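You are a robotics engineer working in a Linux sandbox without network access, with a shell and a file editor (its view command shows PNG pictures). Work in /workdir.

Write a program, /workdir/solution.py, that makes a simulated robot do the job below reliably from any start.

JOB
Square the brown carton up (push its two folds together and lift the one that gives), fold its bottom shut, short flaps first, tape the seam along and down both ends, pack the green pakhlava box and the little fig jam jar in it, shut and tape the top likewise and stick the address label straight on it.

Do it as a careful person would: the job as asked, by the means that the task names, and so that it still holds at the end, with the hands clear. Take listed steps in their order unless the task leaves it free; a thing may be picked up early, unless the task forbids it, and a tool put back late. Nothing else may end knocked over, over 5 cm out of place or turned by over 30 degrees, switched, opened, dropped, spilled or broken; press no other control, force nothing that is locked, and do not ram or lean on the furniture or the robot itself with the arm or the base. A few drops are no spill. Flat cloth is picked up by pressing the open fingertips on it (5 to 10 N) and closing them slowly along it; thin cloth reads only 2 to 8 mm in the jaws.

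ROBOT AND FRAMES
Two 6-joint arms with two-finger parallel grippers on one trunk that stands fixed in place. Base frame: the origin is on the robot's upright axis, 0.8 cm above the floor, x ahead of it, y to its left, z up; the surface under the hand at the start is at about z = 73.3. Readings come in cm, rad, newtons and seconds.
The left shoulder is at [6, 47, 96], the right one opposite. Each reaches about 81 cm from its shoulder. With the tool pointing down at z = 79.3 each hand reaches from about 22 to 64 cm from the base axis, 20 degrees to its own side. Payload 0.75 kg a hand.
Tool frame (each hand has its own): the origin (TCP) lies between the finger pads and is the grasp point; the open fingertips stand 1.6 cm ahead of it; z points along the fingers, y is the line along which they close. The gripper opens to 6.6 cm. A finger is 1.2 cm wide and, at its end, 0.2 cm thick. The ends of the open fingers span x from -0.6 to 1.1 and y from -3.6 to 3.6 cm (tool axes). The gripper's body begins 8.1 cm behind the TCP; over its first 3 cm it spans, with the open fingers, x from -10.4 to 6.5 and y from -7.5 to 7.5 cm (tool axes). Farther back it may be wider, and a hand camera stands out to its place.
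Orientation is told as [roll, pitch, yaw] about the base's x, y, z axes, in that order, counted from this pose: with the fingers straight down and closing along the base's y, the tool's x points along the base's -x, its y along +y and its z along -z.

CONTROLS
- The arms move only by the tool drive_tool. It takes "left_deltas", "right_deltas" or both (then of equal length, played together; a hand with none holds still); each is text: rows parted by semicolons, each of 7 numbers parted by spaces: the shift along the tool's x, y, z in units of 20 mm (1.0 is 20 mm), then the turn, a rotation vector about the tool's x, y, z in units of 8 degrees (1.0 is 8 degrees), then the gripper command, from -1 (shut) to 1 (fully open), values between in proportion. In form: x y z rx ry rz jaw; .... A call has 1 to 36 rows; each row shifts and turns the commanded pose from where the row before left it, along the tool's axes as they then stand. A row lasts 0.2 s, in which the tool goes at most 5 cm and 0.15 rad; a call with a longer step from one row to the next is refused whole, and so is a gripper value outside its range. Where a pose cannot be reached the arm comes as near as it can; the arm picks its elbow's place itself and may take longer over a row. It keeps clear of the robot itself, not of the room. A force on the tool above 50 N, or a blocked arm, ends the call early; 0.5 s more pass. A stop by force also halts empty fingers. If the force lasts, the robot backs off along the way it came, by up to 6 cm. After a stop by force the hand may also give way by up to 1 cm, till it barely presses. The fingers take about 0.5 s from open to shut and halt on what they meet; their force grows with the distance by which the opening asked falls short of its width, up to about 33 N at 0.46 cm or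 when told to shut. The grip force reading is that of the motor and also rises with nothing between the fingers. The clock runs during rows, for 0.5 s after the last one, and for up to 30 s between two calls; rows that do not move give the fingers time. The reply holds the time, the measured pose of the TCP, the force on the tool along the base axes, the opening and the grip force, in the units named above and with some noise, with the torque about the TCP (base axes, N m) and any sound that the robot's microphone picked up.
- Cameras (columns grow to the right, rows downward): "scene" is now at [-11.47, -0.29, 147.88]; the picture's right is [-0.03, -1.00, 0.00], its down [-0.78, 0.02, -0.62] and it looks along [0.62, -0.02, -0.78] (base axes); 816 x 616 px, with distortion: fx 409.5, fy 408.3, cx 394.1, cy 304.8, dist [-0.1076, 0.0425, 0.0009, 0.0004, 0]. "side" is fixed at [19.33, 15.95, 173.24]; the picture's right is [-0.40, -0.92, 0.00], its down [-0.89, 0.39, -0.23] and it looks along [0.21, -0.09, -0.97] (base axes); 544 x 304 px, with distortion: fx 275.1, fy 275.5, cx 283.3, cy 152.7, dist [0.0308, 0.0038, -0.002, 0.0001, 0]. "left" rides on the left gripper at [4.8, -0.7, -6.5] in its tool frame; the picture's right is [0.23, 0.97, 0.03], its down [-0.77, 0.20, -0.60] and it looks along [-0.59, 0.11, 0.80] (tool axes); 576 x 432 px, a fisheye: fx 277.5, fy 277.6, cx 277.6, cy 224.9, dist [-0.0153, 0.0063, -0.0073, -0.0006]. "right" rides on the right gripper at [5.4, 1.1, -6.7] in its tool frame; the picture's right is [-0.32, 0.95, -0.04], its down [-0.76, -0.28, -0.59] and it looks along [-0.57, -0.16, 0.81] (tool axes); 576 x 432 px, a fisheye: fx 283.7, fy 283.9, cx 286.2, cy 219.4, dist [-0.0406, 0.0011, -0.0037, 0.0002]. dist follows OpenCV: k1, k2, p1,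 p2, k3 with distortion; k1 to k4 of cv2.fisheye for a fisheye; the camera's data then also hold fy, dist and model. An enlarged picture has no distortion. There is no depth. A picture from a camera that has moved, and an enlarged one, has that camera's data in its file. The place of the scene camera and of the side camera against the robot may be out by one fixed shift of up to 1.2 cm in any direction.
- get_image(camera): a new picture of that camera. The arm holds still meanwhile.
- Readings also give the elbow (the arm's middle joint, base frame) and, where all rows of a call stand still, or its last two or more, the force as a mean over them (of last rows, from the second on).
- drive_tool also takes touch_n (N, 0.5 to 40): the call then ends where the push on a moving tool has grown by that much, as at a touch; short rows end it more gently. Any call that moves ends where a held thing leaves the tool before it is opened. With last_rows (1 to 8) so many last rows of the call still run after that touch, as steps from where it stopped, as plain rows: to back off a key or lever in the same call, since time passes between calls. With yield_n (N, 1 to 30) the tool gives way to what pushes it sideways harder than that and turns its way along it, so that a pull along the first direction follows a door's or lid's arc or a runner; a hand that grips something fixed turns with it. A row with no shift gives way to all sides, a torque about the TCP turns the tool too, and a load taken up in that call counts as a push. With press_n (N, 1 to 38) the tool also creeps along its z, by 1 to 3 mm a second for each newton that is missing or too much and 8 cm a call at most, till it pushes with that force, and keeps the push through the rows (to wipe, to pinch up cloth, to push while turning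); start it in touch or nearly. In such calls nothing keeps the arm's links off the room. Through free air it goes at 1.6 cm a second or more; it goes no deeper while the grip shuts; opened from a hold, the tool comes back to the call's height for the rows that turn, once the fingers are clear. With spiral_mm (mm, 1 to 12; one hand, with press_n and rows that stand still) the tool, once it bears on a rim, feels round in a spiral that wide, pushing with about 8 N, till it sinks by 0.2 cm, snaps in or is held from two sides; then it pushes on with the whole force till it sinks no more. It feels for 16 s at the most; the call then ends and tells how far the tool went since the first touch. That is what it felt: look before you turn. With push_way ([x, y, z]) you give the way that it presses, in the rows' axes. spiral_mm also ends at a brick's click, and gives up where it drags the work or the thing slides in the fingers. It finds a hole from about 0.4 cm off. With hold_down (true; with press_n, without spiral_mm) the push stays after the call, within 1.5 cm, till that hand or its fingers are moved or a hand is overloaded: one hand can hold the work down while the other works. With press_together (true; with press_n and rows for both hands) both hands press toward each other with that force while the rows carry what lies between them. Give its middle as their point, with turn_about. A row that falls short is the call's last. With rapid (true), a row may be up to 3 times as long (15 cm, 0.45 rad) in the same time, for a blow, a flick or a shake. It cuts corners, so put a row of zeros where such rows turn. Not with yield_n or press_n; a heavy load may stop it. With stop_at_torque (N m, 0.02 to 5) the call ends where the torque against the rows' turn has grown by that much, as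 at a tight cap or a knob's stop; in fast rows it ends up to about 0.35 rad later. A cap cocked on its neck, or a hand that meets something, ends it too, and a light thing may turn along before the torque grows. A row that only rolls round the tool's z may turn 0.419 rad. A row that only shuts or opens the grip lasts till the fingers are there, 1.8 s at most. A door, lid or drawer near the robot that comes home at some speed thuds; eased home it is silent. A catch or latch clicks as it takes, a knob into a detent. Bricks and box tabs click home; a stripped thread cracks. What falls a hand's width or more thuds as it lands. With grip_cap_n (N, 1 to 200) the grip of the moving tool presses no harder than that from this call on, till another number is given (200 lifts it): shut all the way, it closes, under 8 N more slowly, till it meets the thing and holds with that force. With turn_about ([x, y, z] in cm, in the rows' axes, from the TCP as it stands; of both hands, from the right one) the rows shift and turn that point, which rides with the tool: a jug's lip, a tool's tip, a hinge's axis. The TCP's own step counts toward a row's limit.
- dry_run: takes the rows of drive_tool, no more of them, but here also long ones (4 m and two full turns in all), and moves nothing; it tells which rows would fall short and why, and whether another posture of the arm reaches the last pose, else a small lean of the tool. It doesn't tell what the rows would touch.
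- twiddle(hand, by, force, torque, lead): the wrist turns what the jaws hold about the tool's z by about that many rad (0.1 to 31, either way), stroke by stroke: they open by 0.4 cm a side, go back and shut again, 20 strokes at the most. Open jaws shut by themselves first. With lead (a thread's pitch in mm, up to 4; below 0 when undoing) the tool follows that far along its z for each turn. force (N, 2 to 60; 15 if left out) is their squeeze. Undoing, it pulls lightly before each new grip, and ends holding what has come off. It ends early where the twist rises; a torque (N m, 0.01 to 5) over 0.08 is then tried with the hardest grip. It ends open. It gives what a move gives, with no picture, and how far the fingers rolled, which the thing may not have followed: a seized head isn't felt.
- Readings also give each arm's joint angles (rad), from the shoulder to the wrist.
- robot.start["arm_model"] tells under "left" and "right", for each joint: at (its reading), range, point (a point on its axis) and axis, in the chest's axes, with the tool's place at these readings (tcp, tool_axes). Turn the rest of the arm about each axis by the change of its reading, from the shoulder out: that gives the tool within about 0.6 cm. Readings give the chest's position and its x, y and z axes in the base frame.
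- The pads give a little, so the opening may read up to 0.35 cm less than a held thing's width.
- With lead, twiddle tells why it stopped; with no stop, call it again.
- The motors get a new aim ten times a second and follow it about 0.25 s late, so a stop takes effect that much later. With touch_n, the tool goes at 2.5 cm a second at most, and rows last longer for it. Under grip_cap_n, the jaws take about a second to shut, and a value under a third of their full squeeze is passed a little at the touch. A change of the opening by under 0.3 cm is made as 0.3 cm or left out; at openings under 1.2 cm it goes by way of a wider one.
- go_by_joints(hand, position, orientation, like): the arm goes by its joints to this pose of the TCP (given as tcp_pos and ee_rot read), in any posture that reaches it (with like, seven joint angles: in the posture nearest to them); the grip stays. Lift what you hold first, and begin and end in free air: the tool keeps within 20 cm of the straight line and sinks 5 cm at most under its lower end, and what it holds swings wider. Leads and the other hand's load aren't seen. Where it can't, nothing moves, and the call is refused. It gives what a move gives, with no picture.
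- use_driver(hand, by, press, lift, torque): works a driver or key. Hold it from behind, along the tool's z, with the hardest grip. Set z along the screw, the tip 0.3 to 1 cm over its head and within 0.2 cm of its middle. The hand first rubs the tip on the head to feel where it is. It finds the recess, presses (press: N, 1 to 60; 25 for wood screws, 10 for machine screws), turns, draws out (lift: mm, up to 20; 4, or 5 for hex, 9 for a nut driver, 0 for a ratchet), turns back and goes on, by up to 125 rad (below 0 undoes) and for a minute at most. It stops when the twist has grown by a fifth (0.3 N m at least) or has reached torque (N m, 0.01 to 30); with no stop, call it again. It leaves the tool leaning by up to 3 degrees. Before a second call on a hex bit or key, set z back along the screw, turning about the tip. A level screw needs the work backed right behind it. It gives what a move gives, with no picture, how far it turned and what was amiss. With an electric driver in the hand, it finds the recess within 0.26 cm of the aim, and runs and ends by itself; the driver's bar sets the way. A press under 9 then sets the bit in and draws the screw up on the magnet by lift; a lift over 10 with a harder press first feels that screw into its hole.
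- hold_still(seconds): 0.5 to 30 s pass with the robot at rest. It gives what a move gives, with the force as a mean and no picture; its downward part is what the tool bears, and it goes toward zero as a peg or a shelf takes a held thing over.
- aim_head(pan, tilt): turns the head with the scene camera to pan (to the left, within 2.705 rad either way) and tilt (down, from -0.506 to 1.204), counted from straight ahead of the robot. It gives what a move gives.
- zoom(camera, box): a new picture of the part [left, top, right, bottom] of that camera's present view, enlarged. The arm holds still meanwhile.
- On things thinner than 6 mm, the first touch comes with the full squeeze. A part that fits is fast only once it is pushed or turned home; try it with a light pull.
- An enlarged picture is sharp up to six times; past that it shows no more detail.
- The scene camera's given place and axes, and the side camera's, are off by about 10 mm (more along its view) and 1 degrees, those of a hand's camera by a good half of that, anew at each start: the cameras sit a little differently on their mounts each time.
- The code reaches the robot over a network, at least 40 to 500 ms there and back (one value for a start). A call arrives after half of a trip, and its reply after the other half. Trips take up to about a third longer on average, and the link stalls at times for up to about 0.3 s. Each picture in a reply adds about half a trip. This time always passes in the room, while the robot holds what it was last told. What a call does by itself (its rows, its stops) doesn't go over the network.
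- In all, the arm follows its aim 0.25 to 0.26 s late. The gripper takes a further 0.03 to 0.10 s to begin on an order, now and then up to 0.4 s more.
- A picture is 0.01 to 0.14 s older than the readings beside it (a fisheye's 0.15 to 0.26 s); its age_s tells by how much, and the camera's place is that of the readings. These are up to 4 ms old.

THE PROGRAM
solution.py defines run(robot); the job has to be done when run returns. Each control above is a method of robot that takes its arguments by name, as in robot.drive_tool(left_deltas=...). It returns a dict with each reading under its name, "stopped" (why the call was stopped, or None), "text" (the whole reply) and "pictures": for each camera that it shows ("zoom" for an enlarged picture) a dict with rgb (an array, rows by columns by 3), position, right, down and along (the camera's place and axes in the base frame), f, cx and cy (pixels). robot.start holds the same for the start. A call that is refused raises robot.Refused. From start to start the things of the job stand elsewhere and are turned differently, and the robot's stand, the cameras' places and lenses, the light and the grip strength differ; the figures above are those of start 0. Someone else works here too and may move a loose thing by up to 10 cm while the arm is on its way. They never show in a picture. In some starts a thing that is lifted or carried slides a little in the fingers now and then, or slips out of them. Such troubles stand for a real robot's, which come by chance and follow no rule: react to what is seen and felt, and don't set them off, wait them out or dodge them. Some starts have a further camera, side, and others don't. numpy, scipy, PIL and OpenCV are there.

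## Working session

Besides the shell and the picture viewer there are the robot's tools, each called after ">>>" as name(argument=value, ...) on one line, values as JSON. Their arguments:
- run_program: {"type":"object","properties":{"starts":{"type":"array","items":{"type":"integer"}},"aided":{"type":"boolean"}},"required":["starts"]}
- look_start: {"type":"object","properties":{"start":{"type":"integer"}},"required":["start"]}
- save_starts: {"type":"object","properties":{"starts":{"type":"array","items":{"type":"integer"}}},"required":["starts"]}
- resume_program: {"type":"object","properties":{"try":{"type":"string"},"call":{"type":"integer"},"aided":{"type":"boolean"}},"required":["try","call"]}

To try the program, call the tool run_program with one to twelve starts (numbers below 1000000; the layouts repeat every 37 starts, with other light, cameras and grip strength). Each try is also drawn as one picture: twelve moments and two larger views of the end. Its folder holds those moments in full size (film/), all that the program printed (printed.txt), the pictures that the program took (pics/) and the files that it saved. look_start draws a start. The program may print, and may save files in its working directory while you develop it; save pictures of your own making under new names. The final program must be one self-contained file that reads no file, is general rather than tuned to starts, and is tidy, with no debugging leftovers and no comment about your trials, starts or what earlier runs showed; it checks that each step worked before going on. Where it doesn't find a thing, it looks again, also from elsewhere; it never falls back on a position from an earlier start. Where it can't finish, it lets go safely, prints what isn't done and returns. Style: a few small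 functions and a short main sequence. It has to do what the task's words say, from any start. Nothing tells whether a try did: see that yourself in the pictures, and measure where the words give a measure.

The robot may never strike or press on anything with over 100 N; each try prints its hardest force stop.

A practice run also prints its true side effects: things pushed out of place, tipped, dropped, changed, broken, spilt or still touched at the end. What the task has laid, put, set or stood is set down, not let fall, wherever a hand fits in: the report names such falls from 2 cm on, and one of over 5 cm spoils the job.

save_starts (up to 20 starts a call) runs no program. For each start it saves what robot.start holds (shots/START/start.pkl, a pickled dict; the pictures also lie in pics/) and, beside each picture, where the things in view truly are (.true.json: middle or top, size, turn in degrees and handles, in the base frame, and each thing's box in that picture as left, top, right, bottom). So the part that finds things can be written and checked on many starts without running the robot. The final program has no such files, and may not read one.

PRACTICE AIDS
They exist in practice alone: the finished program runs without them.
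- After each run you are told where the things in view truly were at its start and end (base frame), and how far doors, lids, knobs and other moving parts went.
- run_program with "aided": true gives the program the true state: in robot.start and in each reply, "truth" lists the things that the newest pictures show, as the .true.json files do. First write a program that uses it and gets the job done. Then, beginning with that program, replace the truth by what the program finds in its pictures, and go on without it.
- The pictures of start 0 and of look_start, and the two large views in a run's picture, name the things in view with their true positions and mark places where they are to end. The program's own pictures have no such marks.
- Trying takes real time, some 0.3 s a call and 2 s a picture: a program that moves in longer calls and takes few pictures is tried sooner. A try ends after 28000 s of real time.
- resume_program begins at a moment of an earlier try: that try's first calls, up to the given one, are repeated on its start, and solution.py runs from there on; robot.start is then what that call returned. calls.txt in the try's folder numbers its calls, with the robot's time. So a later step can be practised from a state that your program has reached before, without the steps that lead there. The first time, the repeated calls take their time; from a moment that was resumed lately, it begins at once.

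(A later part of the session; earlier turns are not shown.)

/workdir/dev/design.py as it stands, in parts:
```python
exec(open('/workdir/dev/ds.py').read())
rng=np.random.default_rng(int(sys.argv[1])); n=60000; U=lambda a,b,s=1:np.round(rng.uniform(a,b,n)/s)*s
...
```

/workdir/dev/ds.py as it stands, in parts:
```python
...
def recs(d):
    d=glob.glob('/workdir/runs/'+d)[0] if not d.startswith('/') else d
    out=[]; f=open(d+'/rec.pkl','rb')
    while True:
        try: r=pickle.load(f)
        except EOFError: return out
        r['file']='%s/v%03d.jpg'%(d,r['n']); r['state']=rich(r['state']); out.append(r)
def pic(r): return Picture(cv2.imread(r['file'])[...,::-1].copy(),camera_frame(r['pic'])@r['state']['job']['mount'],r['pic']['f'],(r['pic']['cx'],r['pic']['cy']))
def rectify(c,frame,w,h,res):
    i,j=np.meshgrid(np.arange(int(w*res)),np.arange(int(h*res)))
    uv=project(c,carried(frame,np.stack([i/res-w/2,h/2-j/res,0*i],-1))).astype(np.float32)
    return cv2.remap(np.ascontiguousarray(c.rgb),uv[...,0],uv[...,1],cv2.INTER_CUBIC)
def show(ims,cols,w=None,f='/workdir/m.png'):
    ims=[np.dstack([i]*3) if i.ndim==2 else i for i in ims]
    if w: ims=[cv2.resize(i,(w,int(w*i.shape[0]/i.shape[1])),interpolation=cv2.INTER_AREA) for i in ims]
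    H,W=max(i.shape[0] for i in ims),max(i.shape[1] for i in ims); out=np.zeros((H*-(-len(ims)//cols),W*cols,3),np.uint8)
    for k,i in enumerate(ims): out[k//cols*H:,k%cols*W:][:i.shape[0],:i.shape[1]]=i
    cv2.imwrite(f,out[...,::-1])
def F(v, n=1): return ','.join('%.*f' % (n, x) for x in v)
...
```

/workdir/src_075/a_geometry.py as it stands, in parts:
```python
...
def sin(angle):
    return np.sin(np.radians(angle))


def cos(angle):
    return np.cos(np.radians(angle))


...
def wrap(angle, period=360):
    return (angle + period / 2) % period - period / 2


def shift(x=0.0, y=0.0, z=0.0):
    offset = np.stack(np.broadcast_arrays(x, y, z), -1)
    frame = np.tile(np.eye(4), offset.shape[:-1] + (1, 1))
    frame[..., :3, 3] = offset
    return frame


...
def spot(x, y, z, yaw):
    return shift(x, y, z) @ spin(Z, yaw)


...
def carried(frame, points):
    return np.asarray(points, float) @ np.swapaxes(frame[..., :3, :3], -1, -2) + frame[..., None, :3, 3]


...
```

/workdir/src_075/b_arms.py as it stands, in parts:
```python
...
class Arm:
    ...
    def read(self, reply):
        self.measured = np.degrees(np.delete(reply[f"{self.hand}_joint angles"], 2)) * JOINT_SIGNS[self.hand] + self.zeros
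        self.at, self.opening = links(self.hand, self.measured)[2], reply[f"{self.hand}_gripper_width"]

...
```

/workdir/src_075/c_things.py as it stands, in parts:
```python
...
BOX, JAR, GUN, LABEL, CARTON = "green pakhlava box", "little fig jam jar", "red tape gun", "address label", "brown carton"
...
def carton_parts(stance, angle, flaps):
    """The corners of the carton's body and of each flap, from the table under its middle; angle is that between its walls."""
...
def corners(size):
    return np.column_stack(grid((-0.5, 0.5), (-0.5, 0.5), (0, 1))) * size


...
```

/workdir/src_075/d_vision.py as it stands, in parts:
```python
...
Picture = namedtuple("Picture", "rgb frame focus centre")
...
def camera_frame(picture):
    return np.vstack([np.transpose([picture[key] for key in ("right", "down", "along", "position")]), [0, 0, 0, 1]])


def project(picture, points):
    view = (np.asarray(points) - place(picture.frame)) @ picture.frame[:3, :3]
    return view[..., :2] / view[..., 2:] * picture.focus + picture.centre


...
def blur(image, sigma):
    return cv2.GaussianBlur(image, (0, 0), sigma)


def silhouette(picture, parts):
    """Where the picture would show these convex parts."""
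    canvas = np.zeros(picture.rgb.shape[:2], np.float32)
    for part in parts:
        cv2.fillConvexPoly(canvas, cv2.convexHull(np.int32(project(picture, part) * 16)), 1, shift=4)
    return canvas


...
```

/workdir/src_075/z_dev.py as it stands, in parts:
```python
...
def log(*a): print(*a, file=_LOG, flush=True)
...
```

View /workdir/runs/075_start7/film.png

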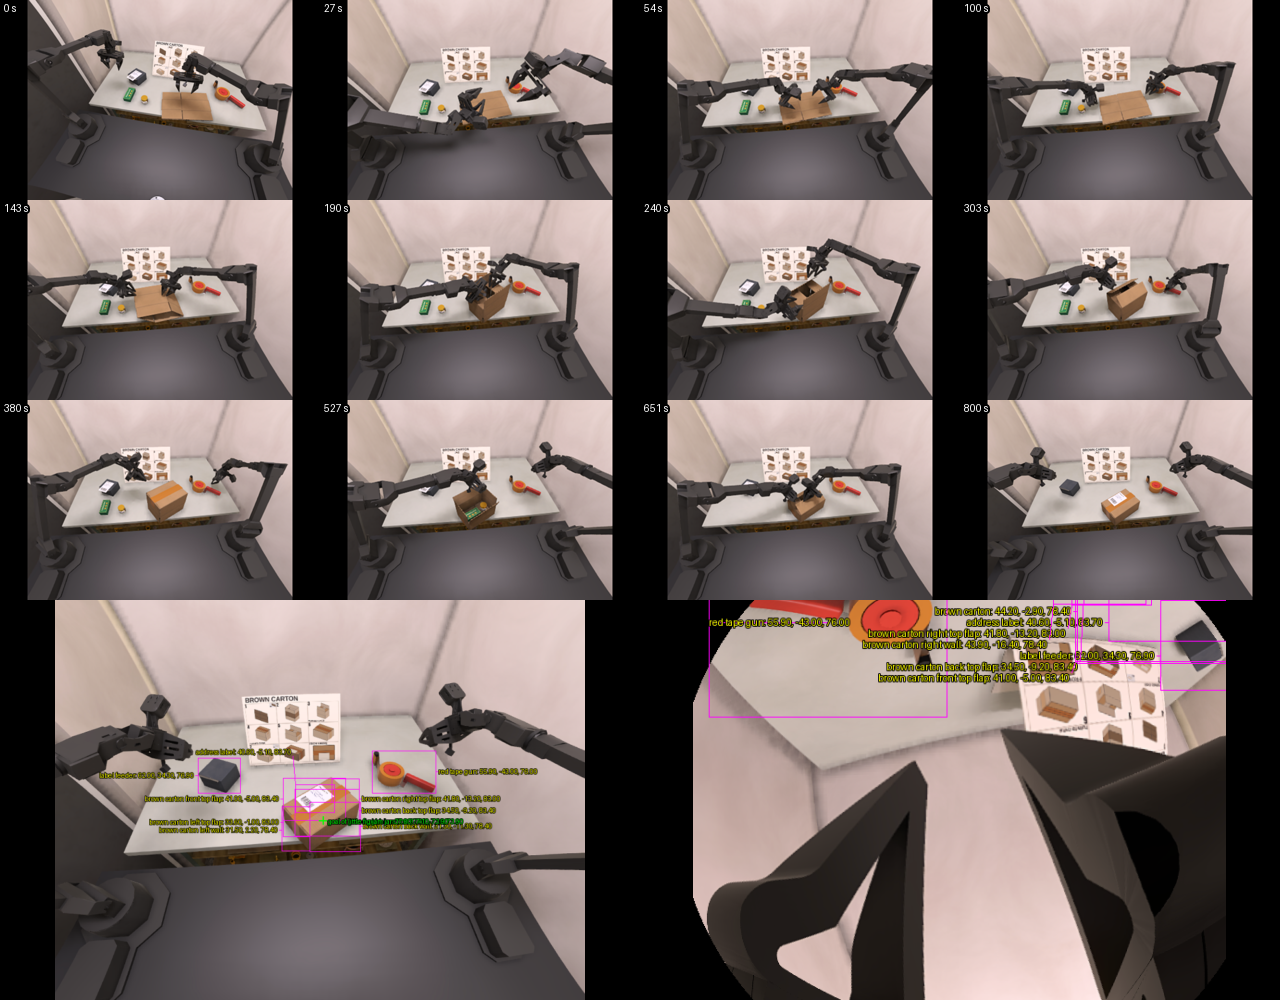

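```bash
cd /workdir; cat > /tmp/a.py <<'EOF'
exec(open('/workdir/dev/ds.py').read())
R=recs('075_start7')
print([(r['n'],r['step'],r['kind'][:9]) for r in R if r['kind']!='tip'])
ims=[]
for r in R:
    if r['kind']!='tip' and r['step'] not in('survey',):
        im=cv2.resize(pic(r).rgb,(204,153),interpolation=cv2.INTER_AREA); cv2.putText(im,'%d %s'%(r['n'],r['step']),(2,12),0,.45,(255,255,0),1); ims.append(im)
show(ims,9)
EOF
python3 /tmp/a.py
```

```text
[(7, 'survey', 'wide'), (35, 'survey', 'wide'), (36, 'survey', 'leaflet'), (37, 'survey', 'green pak'), (38, 'survey', 'little fi'), (39, 'survey', 'address l'), (40, 'survey', 'red tape '), (41, 'room', 'red tape '), (43, 'room', 'red tape '), (51, 'square', 'brown car'), (53, 'square', 'brown car'), (66, 'square', 'brown car'), (67, 't1', 'brown car'), (69, 't1', 'brown car'), (75, 't1', 'brown car'), (76, 'bshort', 'brown car'), (78, 'bshort', 'brown car'), (89, 'bshort', 'brown car'), (90, 'bfar', 'brown car'), (92, 'bfar', 'brown car'), (102, 'bnear', 'brown car'), (104, 'bnear', 'brown car'), (112, 'blong', 'brown car'), (114, 'blong', 'brown car'), (124, 'blong', 'brown car'), (125, 'btape', 'red tape '), (127, 'btape', 'red tape '), (131, 'btape', 'brown car'), (133, 'btape', 'brown car'), (134, 'btape', 'held red '), (151, 'btape', 'brown car'), (152, 't2', 'brown car'), (154, 't2', 'brown car'), (160, 't2', 'brown car'), (161, 't3', 'brown car'), (163, 't3', 'brown car'), (169, 't3', 'brown car'), (171, 'slide', 'brown car'), (173, 'slide', 'brown car'), (175, 'spread', 'brown car'), (177, 'spread', 'brown car'), (186, 'box', 'hand gree'), (187, 'box', 'green pak'), (189, 'box', 'hand gree'), (190, 'box', 'green pak'), (194, 'box', 'brown car'), (196, 'box', 'brown car'), (201, 'box', 'brown car'), (202, 'jar',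 'hand litt'), (203, 'jar', 'little fi'), (205, 'jar', 'hand litt'), (206, 'jar', 'little fi'), (210, 'jar', 'brown car'), (212, 'jar', 'brown car'), (217, 'jar', 'brown car'), (219, 'back', 'brown car'), (224, 'back', 'brown car'), (226, 'tshort', 'brown car'), (230, 'tshort', 'brown car'), (241, 'tshort', 'brown car'), (242, 'tfar', 'brown car'), (244, 'tfar', 'brown car'), (254, 'tnear', 'brown car'), (256, 'tnear', 'brown car'), (264, 'tlong', 'brown car'), (266, 'tlong', 'brown car'), (276, 'tlong', 'brown car'), (277, 'ttape', 'red tape '), (279, 'ttape', 'red tape '), (283, 'ttape', 'brown car'), (285, 'ttape', 'brown car'), (286, 'ttape', 'held red '), (303, 'ttape', 'brown car'), (304, 'label', 'address l'), (306, 'label', 'address l'), (310, 'label', 'brown car'), (312, 'label', 'brown car'), (314, 'label', 'held addr'), (321, 'end', 'end')]
```

View /workdir/m.png

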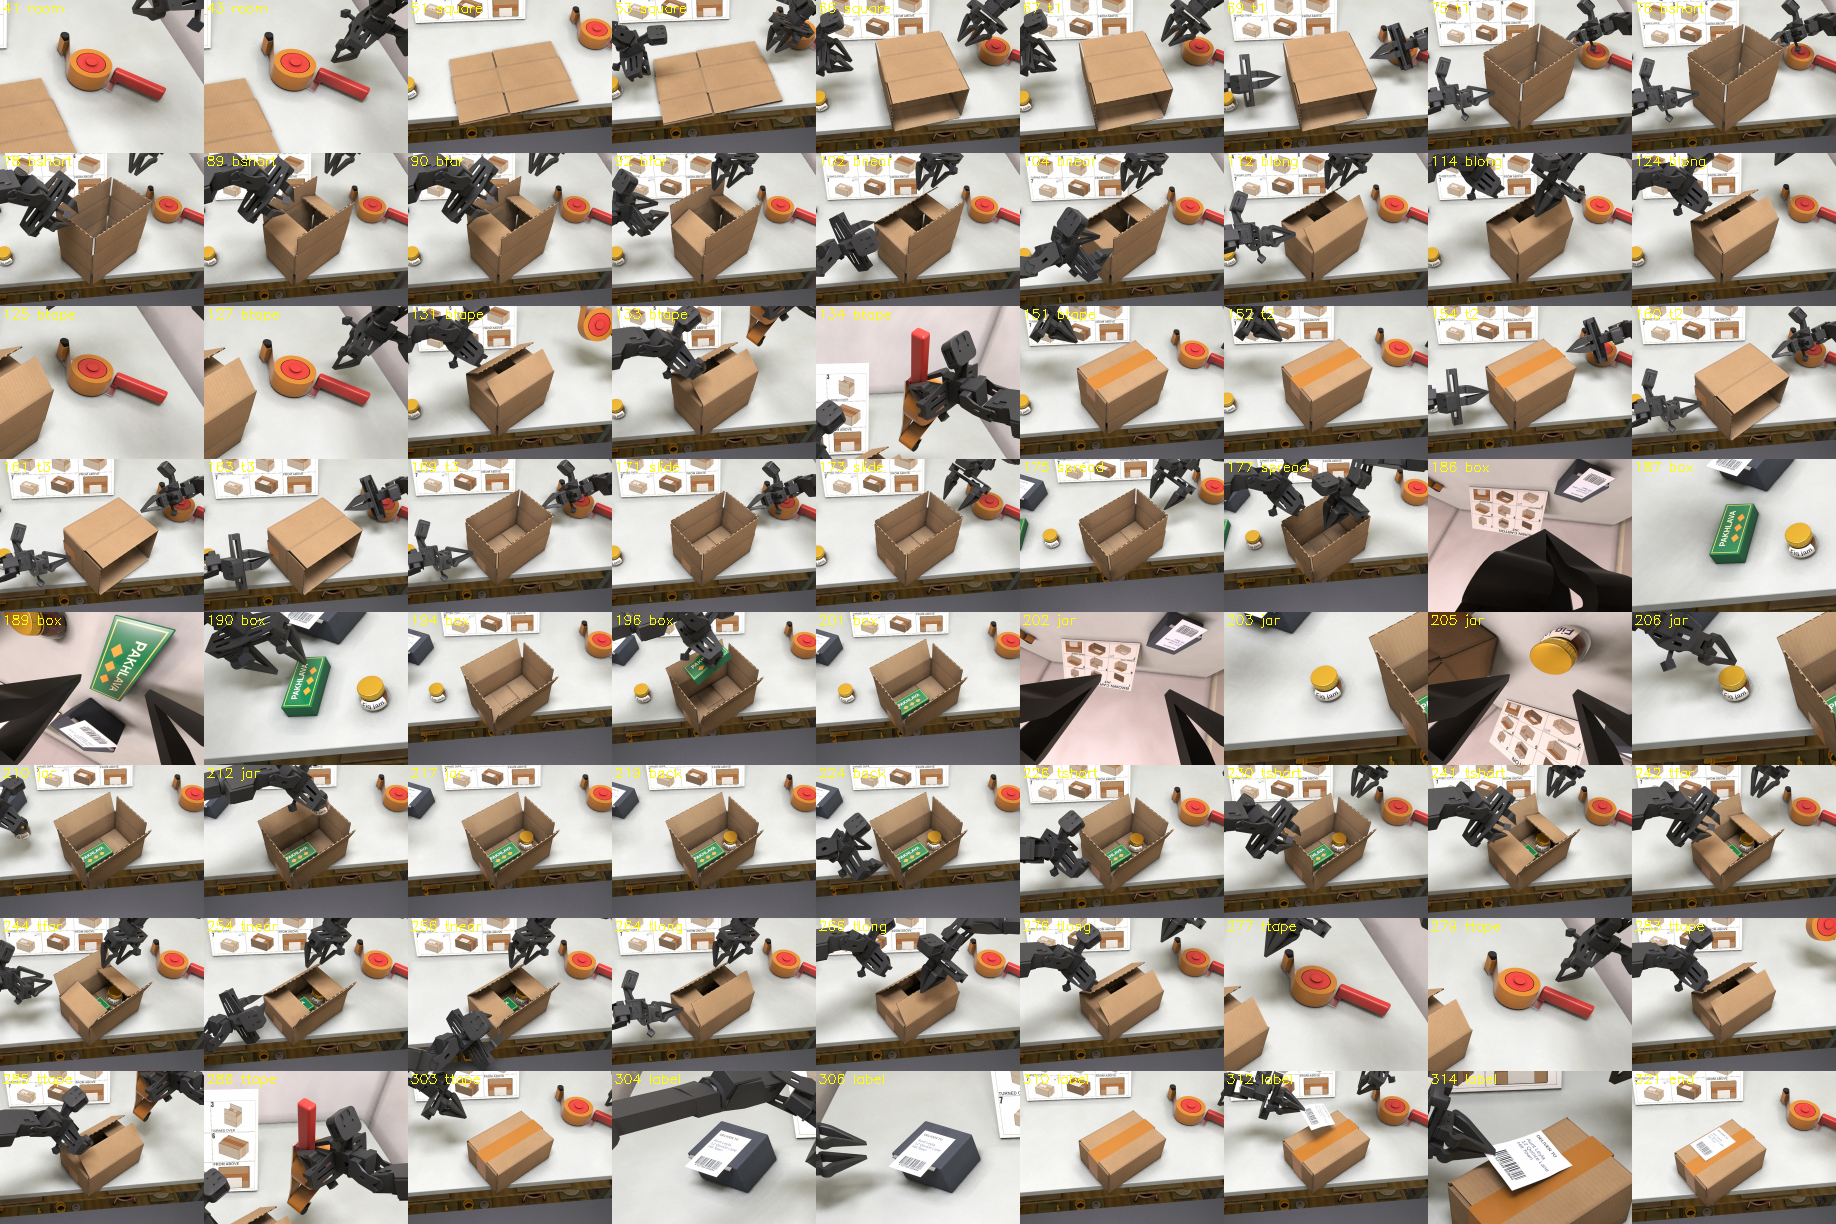

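```bash
cd /workdir && cat > /tmp/a.py <<'EOF'
exec(open('/workdir/dev/ds.py').read())
import json
G=json.load(open('dev/guns.json'))
ims=[]
def lc(c): c=np.array(c,float)+4; return '%4.0f %5.2f %5.2f'%(c.max(),np.log(c[0]/c[1]),np.log(c[1]/c[2]))
print('     table            | carton           | white            | jar              | box              | red  | platform')
for n in range(20):
    S=pickle.load(open(f'shots/{n}/start.pkl','rb'))['pictures']['scene']; T={}
    for c in('left','right','side','scene'):
        if os.path.exists(f'shots/{n}/pics/000_{c}.true.json'): T.update({x['name']:x for x in json.load(open(f'shots/{n}/pics/000_{c}.true.json'))['things']})
    K=np.array([[S['f'],0,S['cx']],[0,S['fy'],S['cy']],[0,0,1]]); im=cv2.undistort(S['rgb'],K,np.array(S['dist']))
    P=Picture(im,camera_frame(S),S['f'],(S['cx'],S['cy'])); z=T[CARTON]['foot_top_z'][0]
    top=rectify(P,spot(55,-5,z,-90),140,80,2.6); ims.append(top)
    px=np.float32(top.reshape(-1,3))+4; a=np.log(px[:,0]/px[:,1]); b=np.log(px[:,1]/px[:,2]); v=px.max(1)
    mid=np.float32(rectify(P,spot(48,-5,z,-90),110,30,2.6).reshape(-1,3)); tab=np.median(mid[mid.max(1)>110],0)
    c=np.float32(rectify(P,spot(*T[CARTON]['centre'],T[CARTON]['yaw'])@shift(7.5),30,20,3).reshape(-1,3)); c=np.median(c[c.max(1)>110],0)
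    def topk(s,k): return np.median(px[np.argsort(-s)[:k]],0)-4
    print(n%10,*[lc(x)+' |' for x in (tab,c,topk(px.min(1),800),topk(px[:,1]-px[:,2]-abs(a-.3)*200,50),topk(px[:,1]-px[:,0],200),topk(px[:,0]-px[:,1],200))])
show(ims,4)
EOF
python3 /tmp/a.py
```

```text
     table            | carton           | white            | jar              | box              | red  | platform
0  176  0.19  0.28 |  162  0.29  0.52 |  242  0.09  0.11 |  204  0.34  1.03 |  119 -0.53  0.48 |  195  1.04  0.26 |
1  181  0.09  0.06 |  160  0.27  0.35 |  247  0.05  0.07 |  201  0.29  1.06 |  106 -0.55  0.49 |  192  1.08  0.29 |
2  187 -0.02  0.23 |  163  0.22  0.47 |  229 -0.02  0.11 |  185  0.22  1.24 |  116 -0.76  0.57 |  190  1.04  0.44 |
3  199 -0.01  0.16 |  172  0.19  0.43 |  259  0.00  0.11 |  210  0.24  1.00 |  118 -0.57  0.47 |  196  1.03  0.07 |
4  206  0.13  0.07 |  182  0.24  0.39 |  249  0.01 -0.00 |  236  0.28  0.99 |  149 -0.63  0.42 |  231  0.98  0.32 |
5  185  0.18  0.20 |  164  0.30  0.43 |  258  0.11  0.13 |  218  0.35  0.86 |  136 -0.57  0.61 |  225  1.13  0.16 |
6  199  0.12  0.11 |  194  0.24  0.34 |  254  0.02  0.02 |  210  0.25  1.25 |  137 -0.61  0.51 |  224  1.08  0.17 |
7  221  0.04  0.03 |  183  0.24  0.31 |  259  0.00  0.00 |  246  0.25  1.14 |  166 -0.66  0.41 |  248  1.09  0.11 |
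8  175  0.12  0.15 |  138  0.29  0.45 |  225  0.05  0.09 |  158  0.29  1.26 |  102 -0.73  0.52 |  182  1.16  0.31 |
9  183  0.03  0.15 |  162  0.20  0.48 |  249 -0.04  0.17 |  204  0.18  1.20 |  146 -0.78  0.59 |  228  1.18  0.00 |
0  161  0.15  0.21 |  147  0.33  0.44 |  218  0.10  0.13 |  169  0.35  0.91 |  111 -0.60  0.62 |  183  1.15 -0.03 |
1  173  0.01  0.08 |  147  0.15  0.34 |  232 -0.04  0.02 |  179  0.30  0.80 |  108 -0.60  0.46 |  181  0.84  0.35 |
2  169  0.05  0.13 |  158  0.16  0.35 |  255 -0.03  0.01 |  197  0.17  0.98 |  144 -0.72  0.49 |  206  0.97  0.15 |
3  182  0.13  0.13 |  173  0.28  0.42 |  233  0.09  0.12 |  205  0.31  1.09 |  116 -0.51  0.54 |  210  1.19 -0.03 |
4  167  0.06  0.14 |  166  0.20  0.44 |  246 -0.02  0.08 |  191  0.30  0.98 |  117 -0.60  0.51 |  194  0.91  0.46 |
5  152  0.10  0.09 |  159  0.26  0.32 |  222  0.01  0.04 |  177  0.25  0.94 |  114 -0.71  0.51 |  181  1.02  0.17 |
6  160  0.04  0.11 |  159  0.19  0.50 |  225  0.00  0.11 |  178  0.21  1.45 |  111 -0.60  0.57 |  176  1.03  0.23 |
7  196  0.02  0.18 |  160  0.18  0.53 |  231  0.00  0.13 |  195  0.17  1.52 |  135 -0.81  0.49 |  201  1.00  0.37 |
8  204  0.11  0.14 |  193  0.24  0.48 |  258  0.02  0.05 |  229  0.27  1.47 |  152 -0.80  0.49 |  242  1.15  0.25 |
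9  151  0.10  0.22 |  142  0.31  0.53 |  241  0.05  0.16 |  178  0.32  1.33 |  117 -0.70  0.72 |  184  1.24  0.08 |
```

View /workdir/m.png

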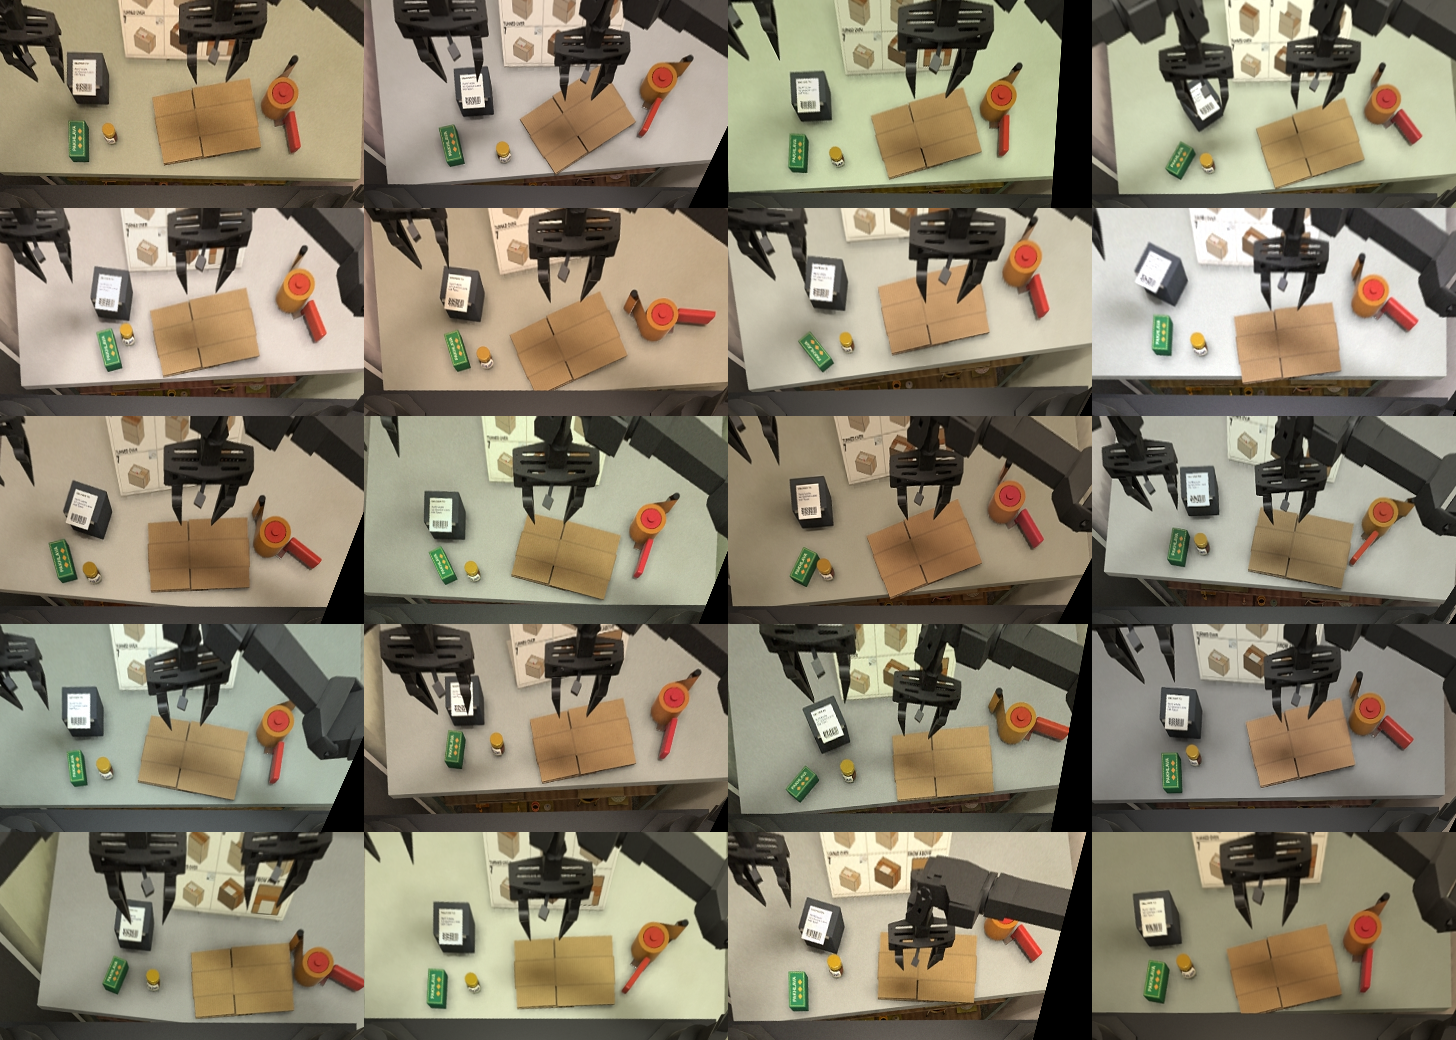

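```bash
cd /workdir && cat >> dev/ds.py <<'EOF'
def true_state(r):
    """frame, angle, flaps of the carton in a record"""
    T=r['truth']; J=r['state']['job']; c=T[CARTON]; st=J['stance']; yaw=wrap(c['yaw']+70,180)-70
    th=([t['now'] for n,t in T.items() if n.endswith(('left wall','right wall'))]+[180-t['now'] for n,t in T.items() if n.endswith('back wall')]+[88])[0]
    fl=J['flaps'].copy()
    for e,en,order in((0,'bottom',('left','right','back','front')),(1,'top',('left','right','front','back'))):
        for i,s in enumerate(order):
            t=T.get(f'brown carton {s} {en} flap')
            if t: fl[e,i]=t['now']
    return spot(*c['centre'][:2],r['table'],yaw)@shift(7.5*cos(th),{2:7.7,4:-7.7}.get(st,0)),th,fl
def allrecs(*pats):
    for p in pats:
        for d in sorted(glob.glob('/workdir/runs/'+p)):
            R=recs(d); z=[r['truth'][CARTON]['foot_top_z'][0] for r in R if r['kind']=='wide' and CARTON in r['truth']][0]
            for r in R: r['table']=z; r['run']=d.split('/')[-1].replace('start','')
            yield R
EOF
cat > /tmp/a.py <<'EOF'
exec(open('/workdir/dev/ds.py').read())
def cyl(r,z0,z1): return np.array([(r*cos(a),r*sin(a),z) for a in range(0,360,20) for z in(z0,z1)])
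ims=[]
for R in allrecs('075*','073_start1[1369]','073_start14','072_start1','069*'):
    w=[r for r in R if r['kind']=='wide'][1]; P=pic(w); t=rectify(P,spot(50,-5,74,-90),110,34,2).reshape(-1,3); grey=np.median(t[t.min(1)>np.median(t.min(1))],0)
    def tn(P):
        l=np.log((blur(np.float32(P.rgb),1)+4)/(grey+4)); return np.dstack([l[...,0]-l[...,1],l[...,1]-l[...,2],l.max(2)])
    def st(P,parts,er=5,inv_=False):
        m=cv2.erode(silhouette(P,parts),np.ones((er,er)))>0; v=np.percentile(tn(P)[m],[5,50,95],axis=0).T*100
        return ' '.join('%d/%d/%d'%tuple(x) for x in v)
    out=[R[0]['run'],F(grey,0)]
    r=[r for r in R if r['kind']==CARTON and r['step']=='t1']
    if r:
        r=r[-1]; f,th,fl=true_state(r); P=pic(r); parts=[carried(f,p) for p in carton_parts(r['state']['job']['stance'],th,fl)]
        out+=['C',st(P,parts)]; 
        T=tn(P); im=np.uint8(np.clip(np.dstack([T[...,0]*400+60,T[...,1]*300+60,T[...,2]*150+200]),0,255))
        cv2.drawContours(im,cv2.findContours(np.uint8(silhouette(P,parts)),0,1)[0],-1,(255,255,255),1); ims.append(im)
    for nm,k in((JAR,'J'),(BOX,'B'),(GUN,'G')):
        r=[r for r in R if r['kind']==nm and nm in r['truth']]
        if not r: continue
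        r=r[0]; t=r['truth'][nm]; f=spot(*t['centre'][:2],r['table'],t['yaw']); s=t['size']
        parts={JAR:[cyl(s[0]*.43,s[2]-1.2,s[2])],BOX:[corners(s)],GUN:[cyl(5.5,.5,5.3)+(4.3,.75,0)]}[nm]
        out+=[k,st(pic(r),[carried(f,p) for p in parts],13)]
    print(*out)
show(ims,4,408)
EOF
python3 /tmp/a.py
```

```text
075_10 162,147,120 C 15/22/24 14/23/27 -68/-45/-28 J 0/25/26 0/78/80 -4/10/12 B -78/-63/5 10/38/51 -88/-29/36 G 23/43/107 -25/35/47 -39/5/10
075_2 183,193,153 C 20/28/30 14/23/28 -82/-58/-41 J 0/26/27 0/101/104 -40/-7/-1 B -77/-62/4 0/28/52 -117/-58/3 G 38/46/112 17/68/93 -67/-10/-2
075_4 209,194,183 C 11/18/21 22/32/36 -84/-57/-36 J 11/21/22 60/95/97 -39/2/4 B -77/-70/2 8/34/57 -96/-32/14 G 1/34/94 1/55/82 -44/-2/4
075_7 233,233,229 C 17/23/26 18/26/31 -84/-62/-38 J 9/25/26 28/111/114 -2/2/4 B -81/-64/5 18/35/55 -102/-52/2 G 16/44/112 6/56/82 -40/-1/6
073_11 189,191,178 C 14/18/20 20/26/30 -87/-61/-47 J 17/21/22 61/75/77 -37/-10/-7 B -71/-62/0 21/36/50 -109/-48/11 G 29/34/86 27/58/73 -79/-16/-5
073_13 178,168,149 C 18/22/25 22/29/34 -78/-49/-33 J 10/25/26 39/94/98 -22/7/9 B -75/-63/3 3/37/55 -104/-39/25 G 26/49/117 -16/47/66 -55/2/12
073_16 158,158,142 C 14/20/22 28/39/45 -80/-42/-24 J 13/20/20 60/131/135 2/8/10 B -92/-73/4 19/46/68 -79/-24/36 G 22/43/101 11/60/97 -74/-21/-6
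073_19 137,133,106 C 21/27/29 18/29/34 -63/-37/-13 J 0/30/31 0/111/114 -7/14/15 B -84/-68/14 14/44/62 -79/-26/41 G 30/53/123 -15/50/70 -47/7/17
073_14 156,157,139 C 9/21/24 11/30/35 -69/-41/-23 J 13/17/18 58/98/103 -49/5/8 B -76/-64/0 16/36/56 -86/-24/36 G 24/35/95 27/65/88 -63/-10/12
072_1 186,176,166 C 15/21/23 20/29/33 -84/-58/-40 J 21/23/24 77/98/100 -22/4/7 B -80/-69/14 18/41/61 -95/-36/27 G 35/41/104 22/70/90 -69/-6/0
069_0 184,168,132 C 15/20/22 17/26/31 -73/-46/-30 J 12/25/26 24/76/81 -29/10/12 B -66/-55/0 2/19/38 -101/-32/25 G 35/40/95 1/44/60 -61/-10/0
069_6 202,196,175 J 0/21/22 0/113/115 -9/0/4 B -72/-61/18 0/37/51 -86/-35/19 G 1/42/107 1/57/76 -48/1/7
069_9 182,185,161 C 15/22/25 21/33/38 -72/-48/-32 J 12/19/20 51/105/109 -11/10/12 B -86/-71/9 7/42/62 -83/-26/25 G 6/50/120 -13/50/76 -65/-6/9
```

View /workdir/m.png

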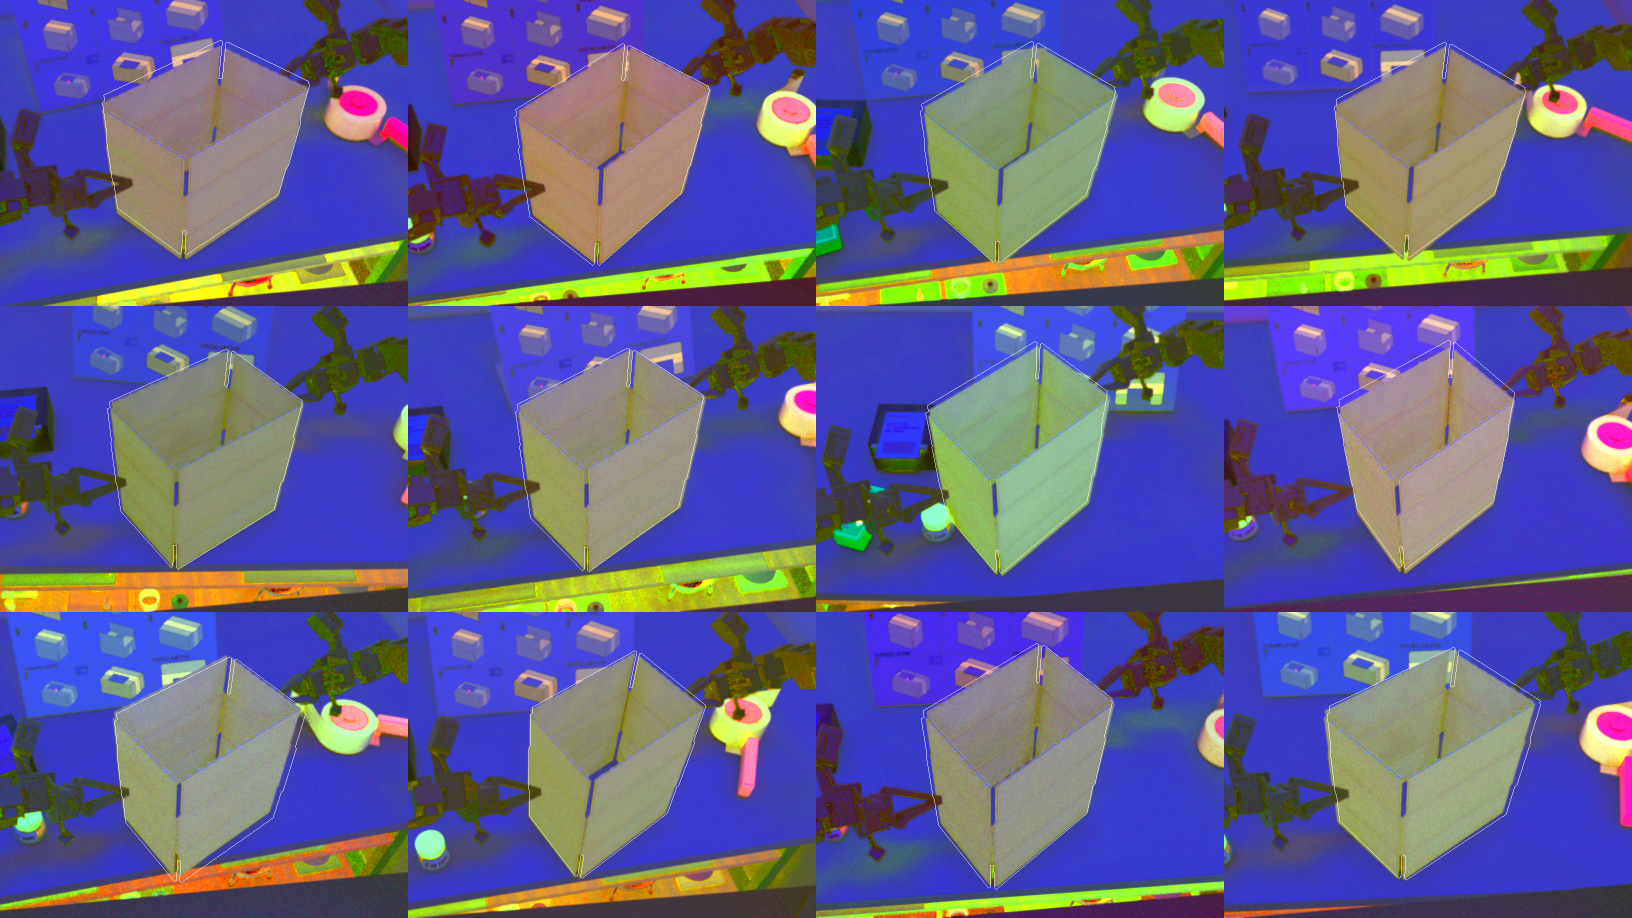

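```bash
cd /workdir && cat >> dev/ds.py <<'EOF'
def cyl(r,z0,z1): return np.array([(r*cos(a),r*sin(a),z) for a in range(0,360,20) for z in(z0,z1)])
def draw(P,parts,im=None,col=(0,255,255),crop=0):
    im=np.uint8(np.clip(P.rgb,0,255)).copy() if im is None else im
    for p in parts: cv2.polylines(im,[cv2.convexHull(np.int32(project(P,p)*16))],True,col,1,cv2.LINE_AA,4)
    if crop:
        uv=project(P,np.vstack(parts)); c=(uv.min(0)+uv.max(0))/2; h=max((uv.max(0)-uv.min(0))*(1,4/3))*crop
        im=cv2.getRectSubPix(im,(int(h),int(h*.75)),tuple(map(float,c)))
    return im
EOF
cat > /tmp/a.py <<'EOF'
exec(open('/workdir/dev/ds.py').read())
ims=[]
for R in allrecs('075_start7','075_start4','073_start11'):
    for nm in (GUN,LABEL,JAR):
        r=[r for r in R if r['kind']==nm and nm in r['truth']][0]
        t=r['truth'][nm]; f=spot(*t['centre'][:2],r['table'],t['yaw']); s=t['size']
        if nm==LABEL: print(t, r['truth'].get('label feeder'))
        parts={JAR:[cyl(s[0]*.43,s[2]-1.2,s[2])],LABEL:[corners((12,11.8,7.5))+(0,2.6,0),corners((7.6,11.4,0))+(0,0,7.5)],GUN:[cyl(5.5,.5,5.3)+(4.3,.75,0),corners((12.85,2.2,3.5))+(-8.9,-1.75,1.15),cyl(1.2,.3,5.5)+(14.15,-5.05,0)]}[nm]
        ims.append(draw(pic(r),[carried(f,p) for p in parts],crop=1.2))
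show(ims,3,560)
EOF
python3 /tmp/a.py
```

```text
{'name': 'address label', 'centre': [59.7, 35.5, 80.6], 'size': [7.6, 11.4, 0.0], 'yaw': -117.0, 'tilt': 0, 'foot_top_z': [80.6, 80.7]} {'name': 'label feeder', 'centre': [62.0, 34.3, 76.9], 'size': [12.0, 11.8, 7.5], 'yaw': -117.0, 'tilt': 0, 'foot_top_z': [73.1, 80.6]}
{'name': 'address label', 'centre': [53.4, 21.8, 81.0], 'size': [7.6, 11.4, 0.0], 'yaw': -97.0, 'tilt': 0, 'foot_top_z': [80.9, 81.1]} {'name': 'label feeder', 'centre': [56.0, 21.5, 77.2], 'size': [12.0, 11.8, 7.5], 'yaw': -97.0, 'tilt': 0, 'foot_top_z': [73.5, 81.0]}
{'name': 'address label', 'centre': [59.9, 21.0, 80.6], 'size': [7.6, 11.4, 0.0], 'yaw': -87.0, 'tilt': 0, 'foot_top_z': [80.6, 80.7]} {'name': 'label feeder', 'centre': [62.5, 21.1, 76.9], 'size': [12.0, 11.8, 7.5], 'yaw': -87.0, 'tilt': 0, 'foot_top_z': [73.1, 80.6]}
```

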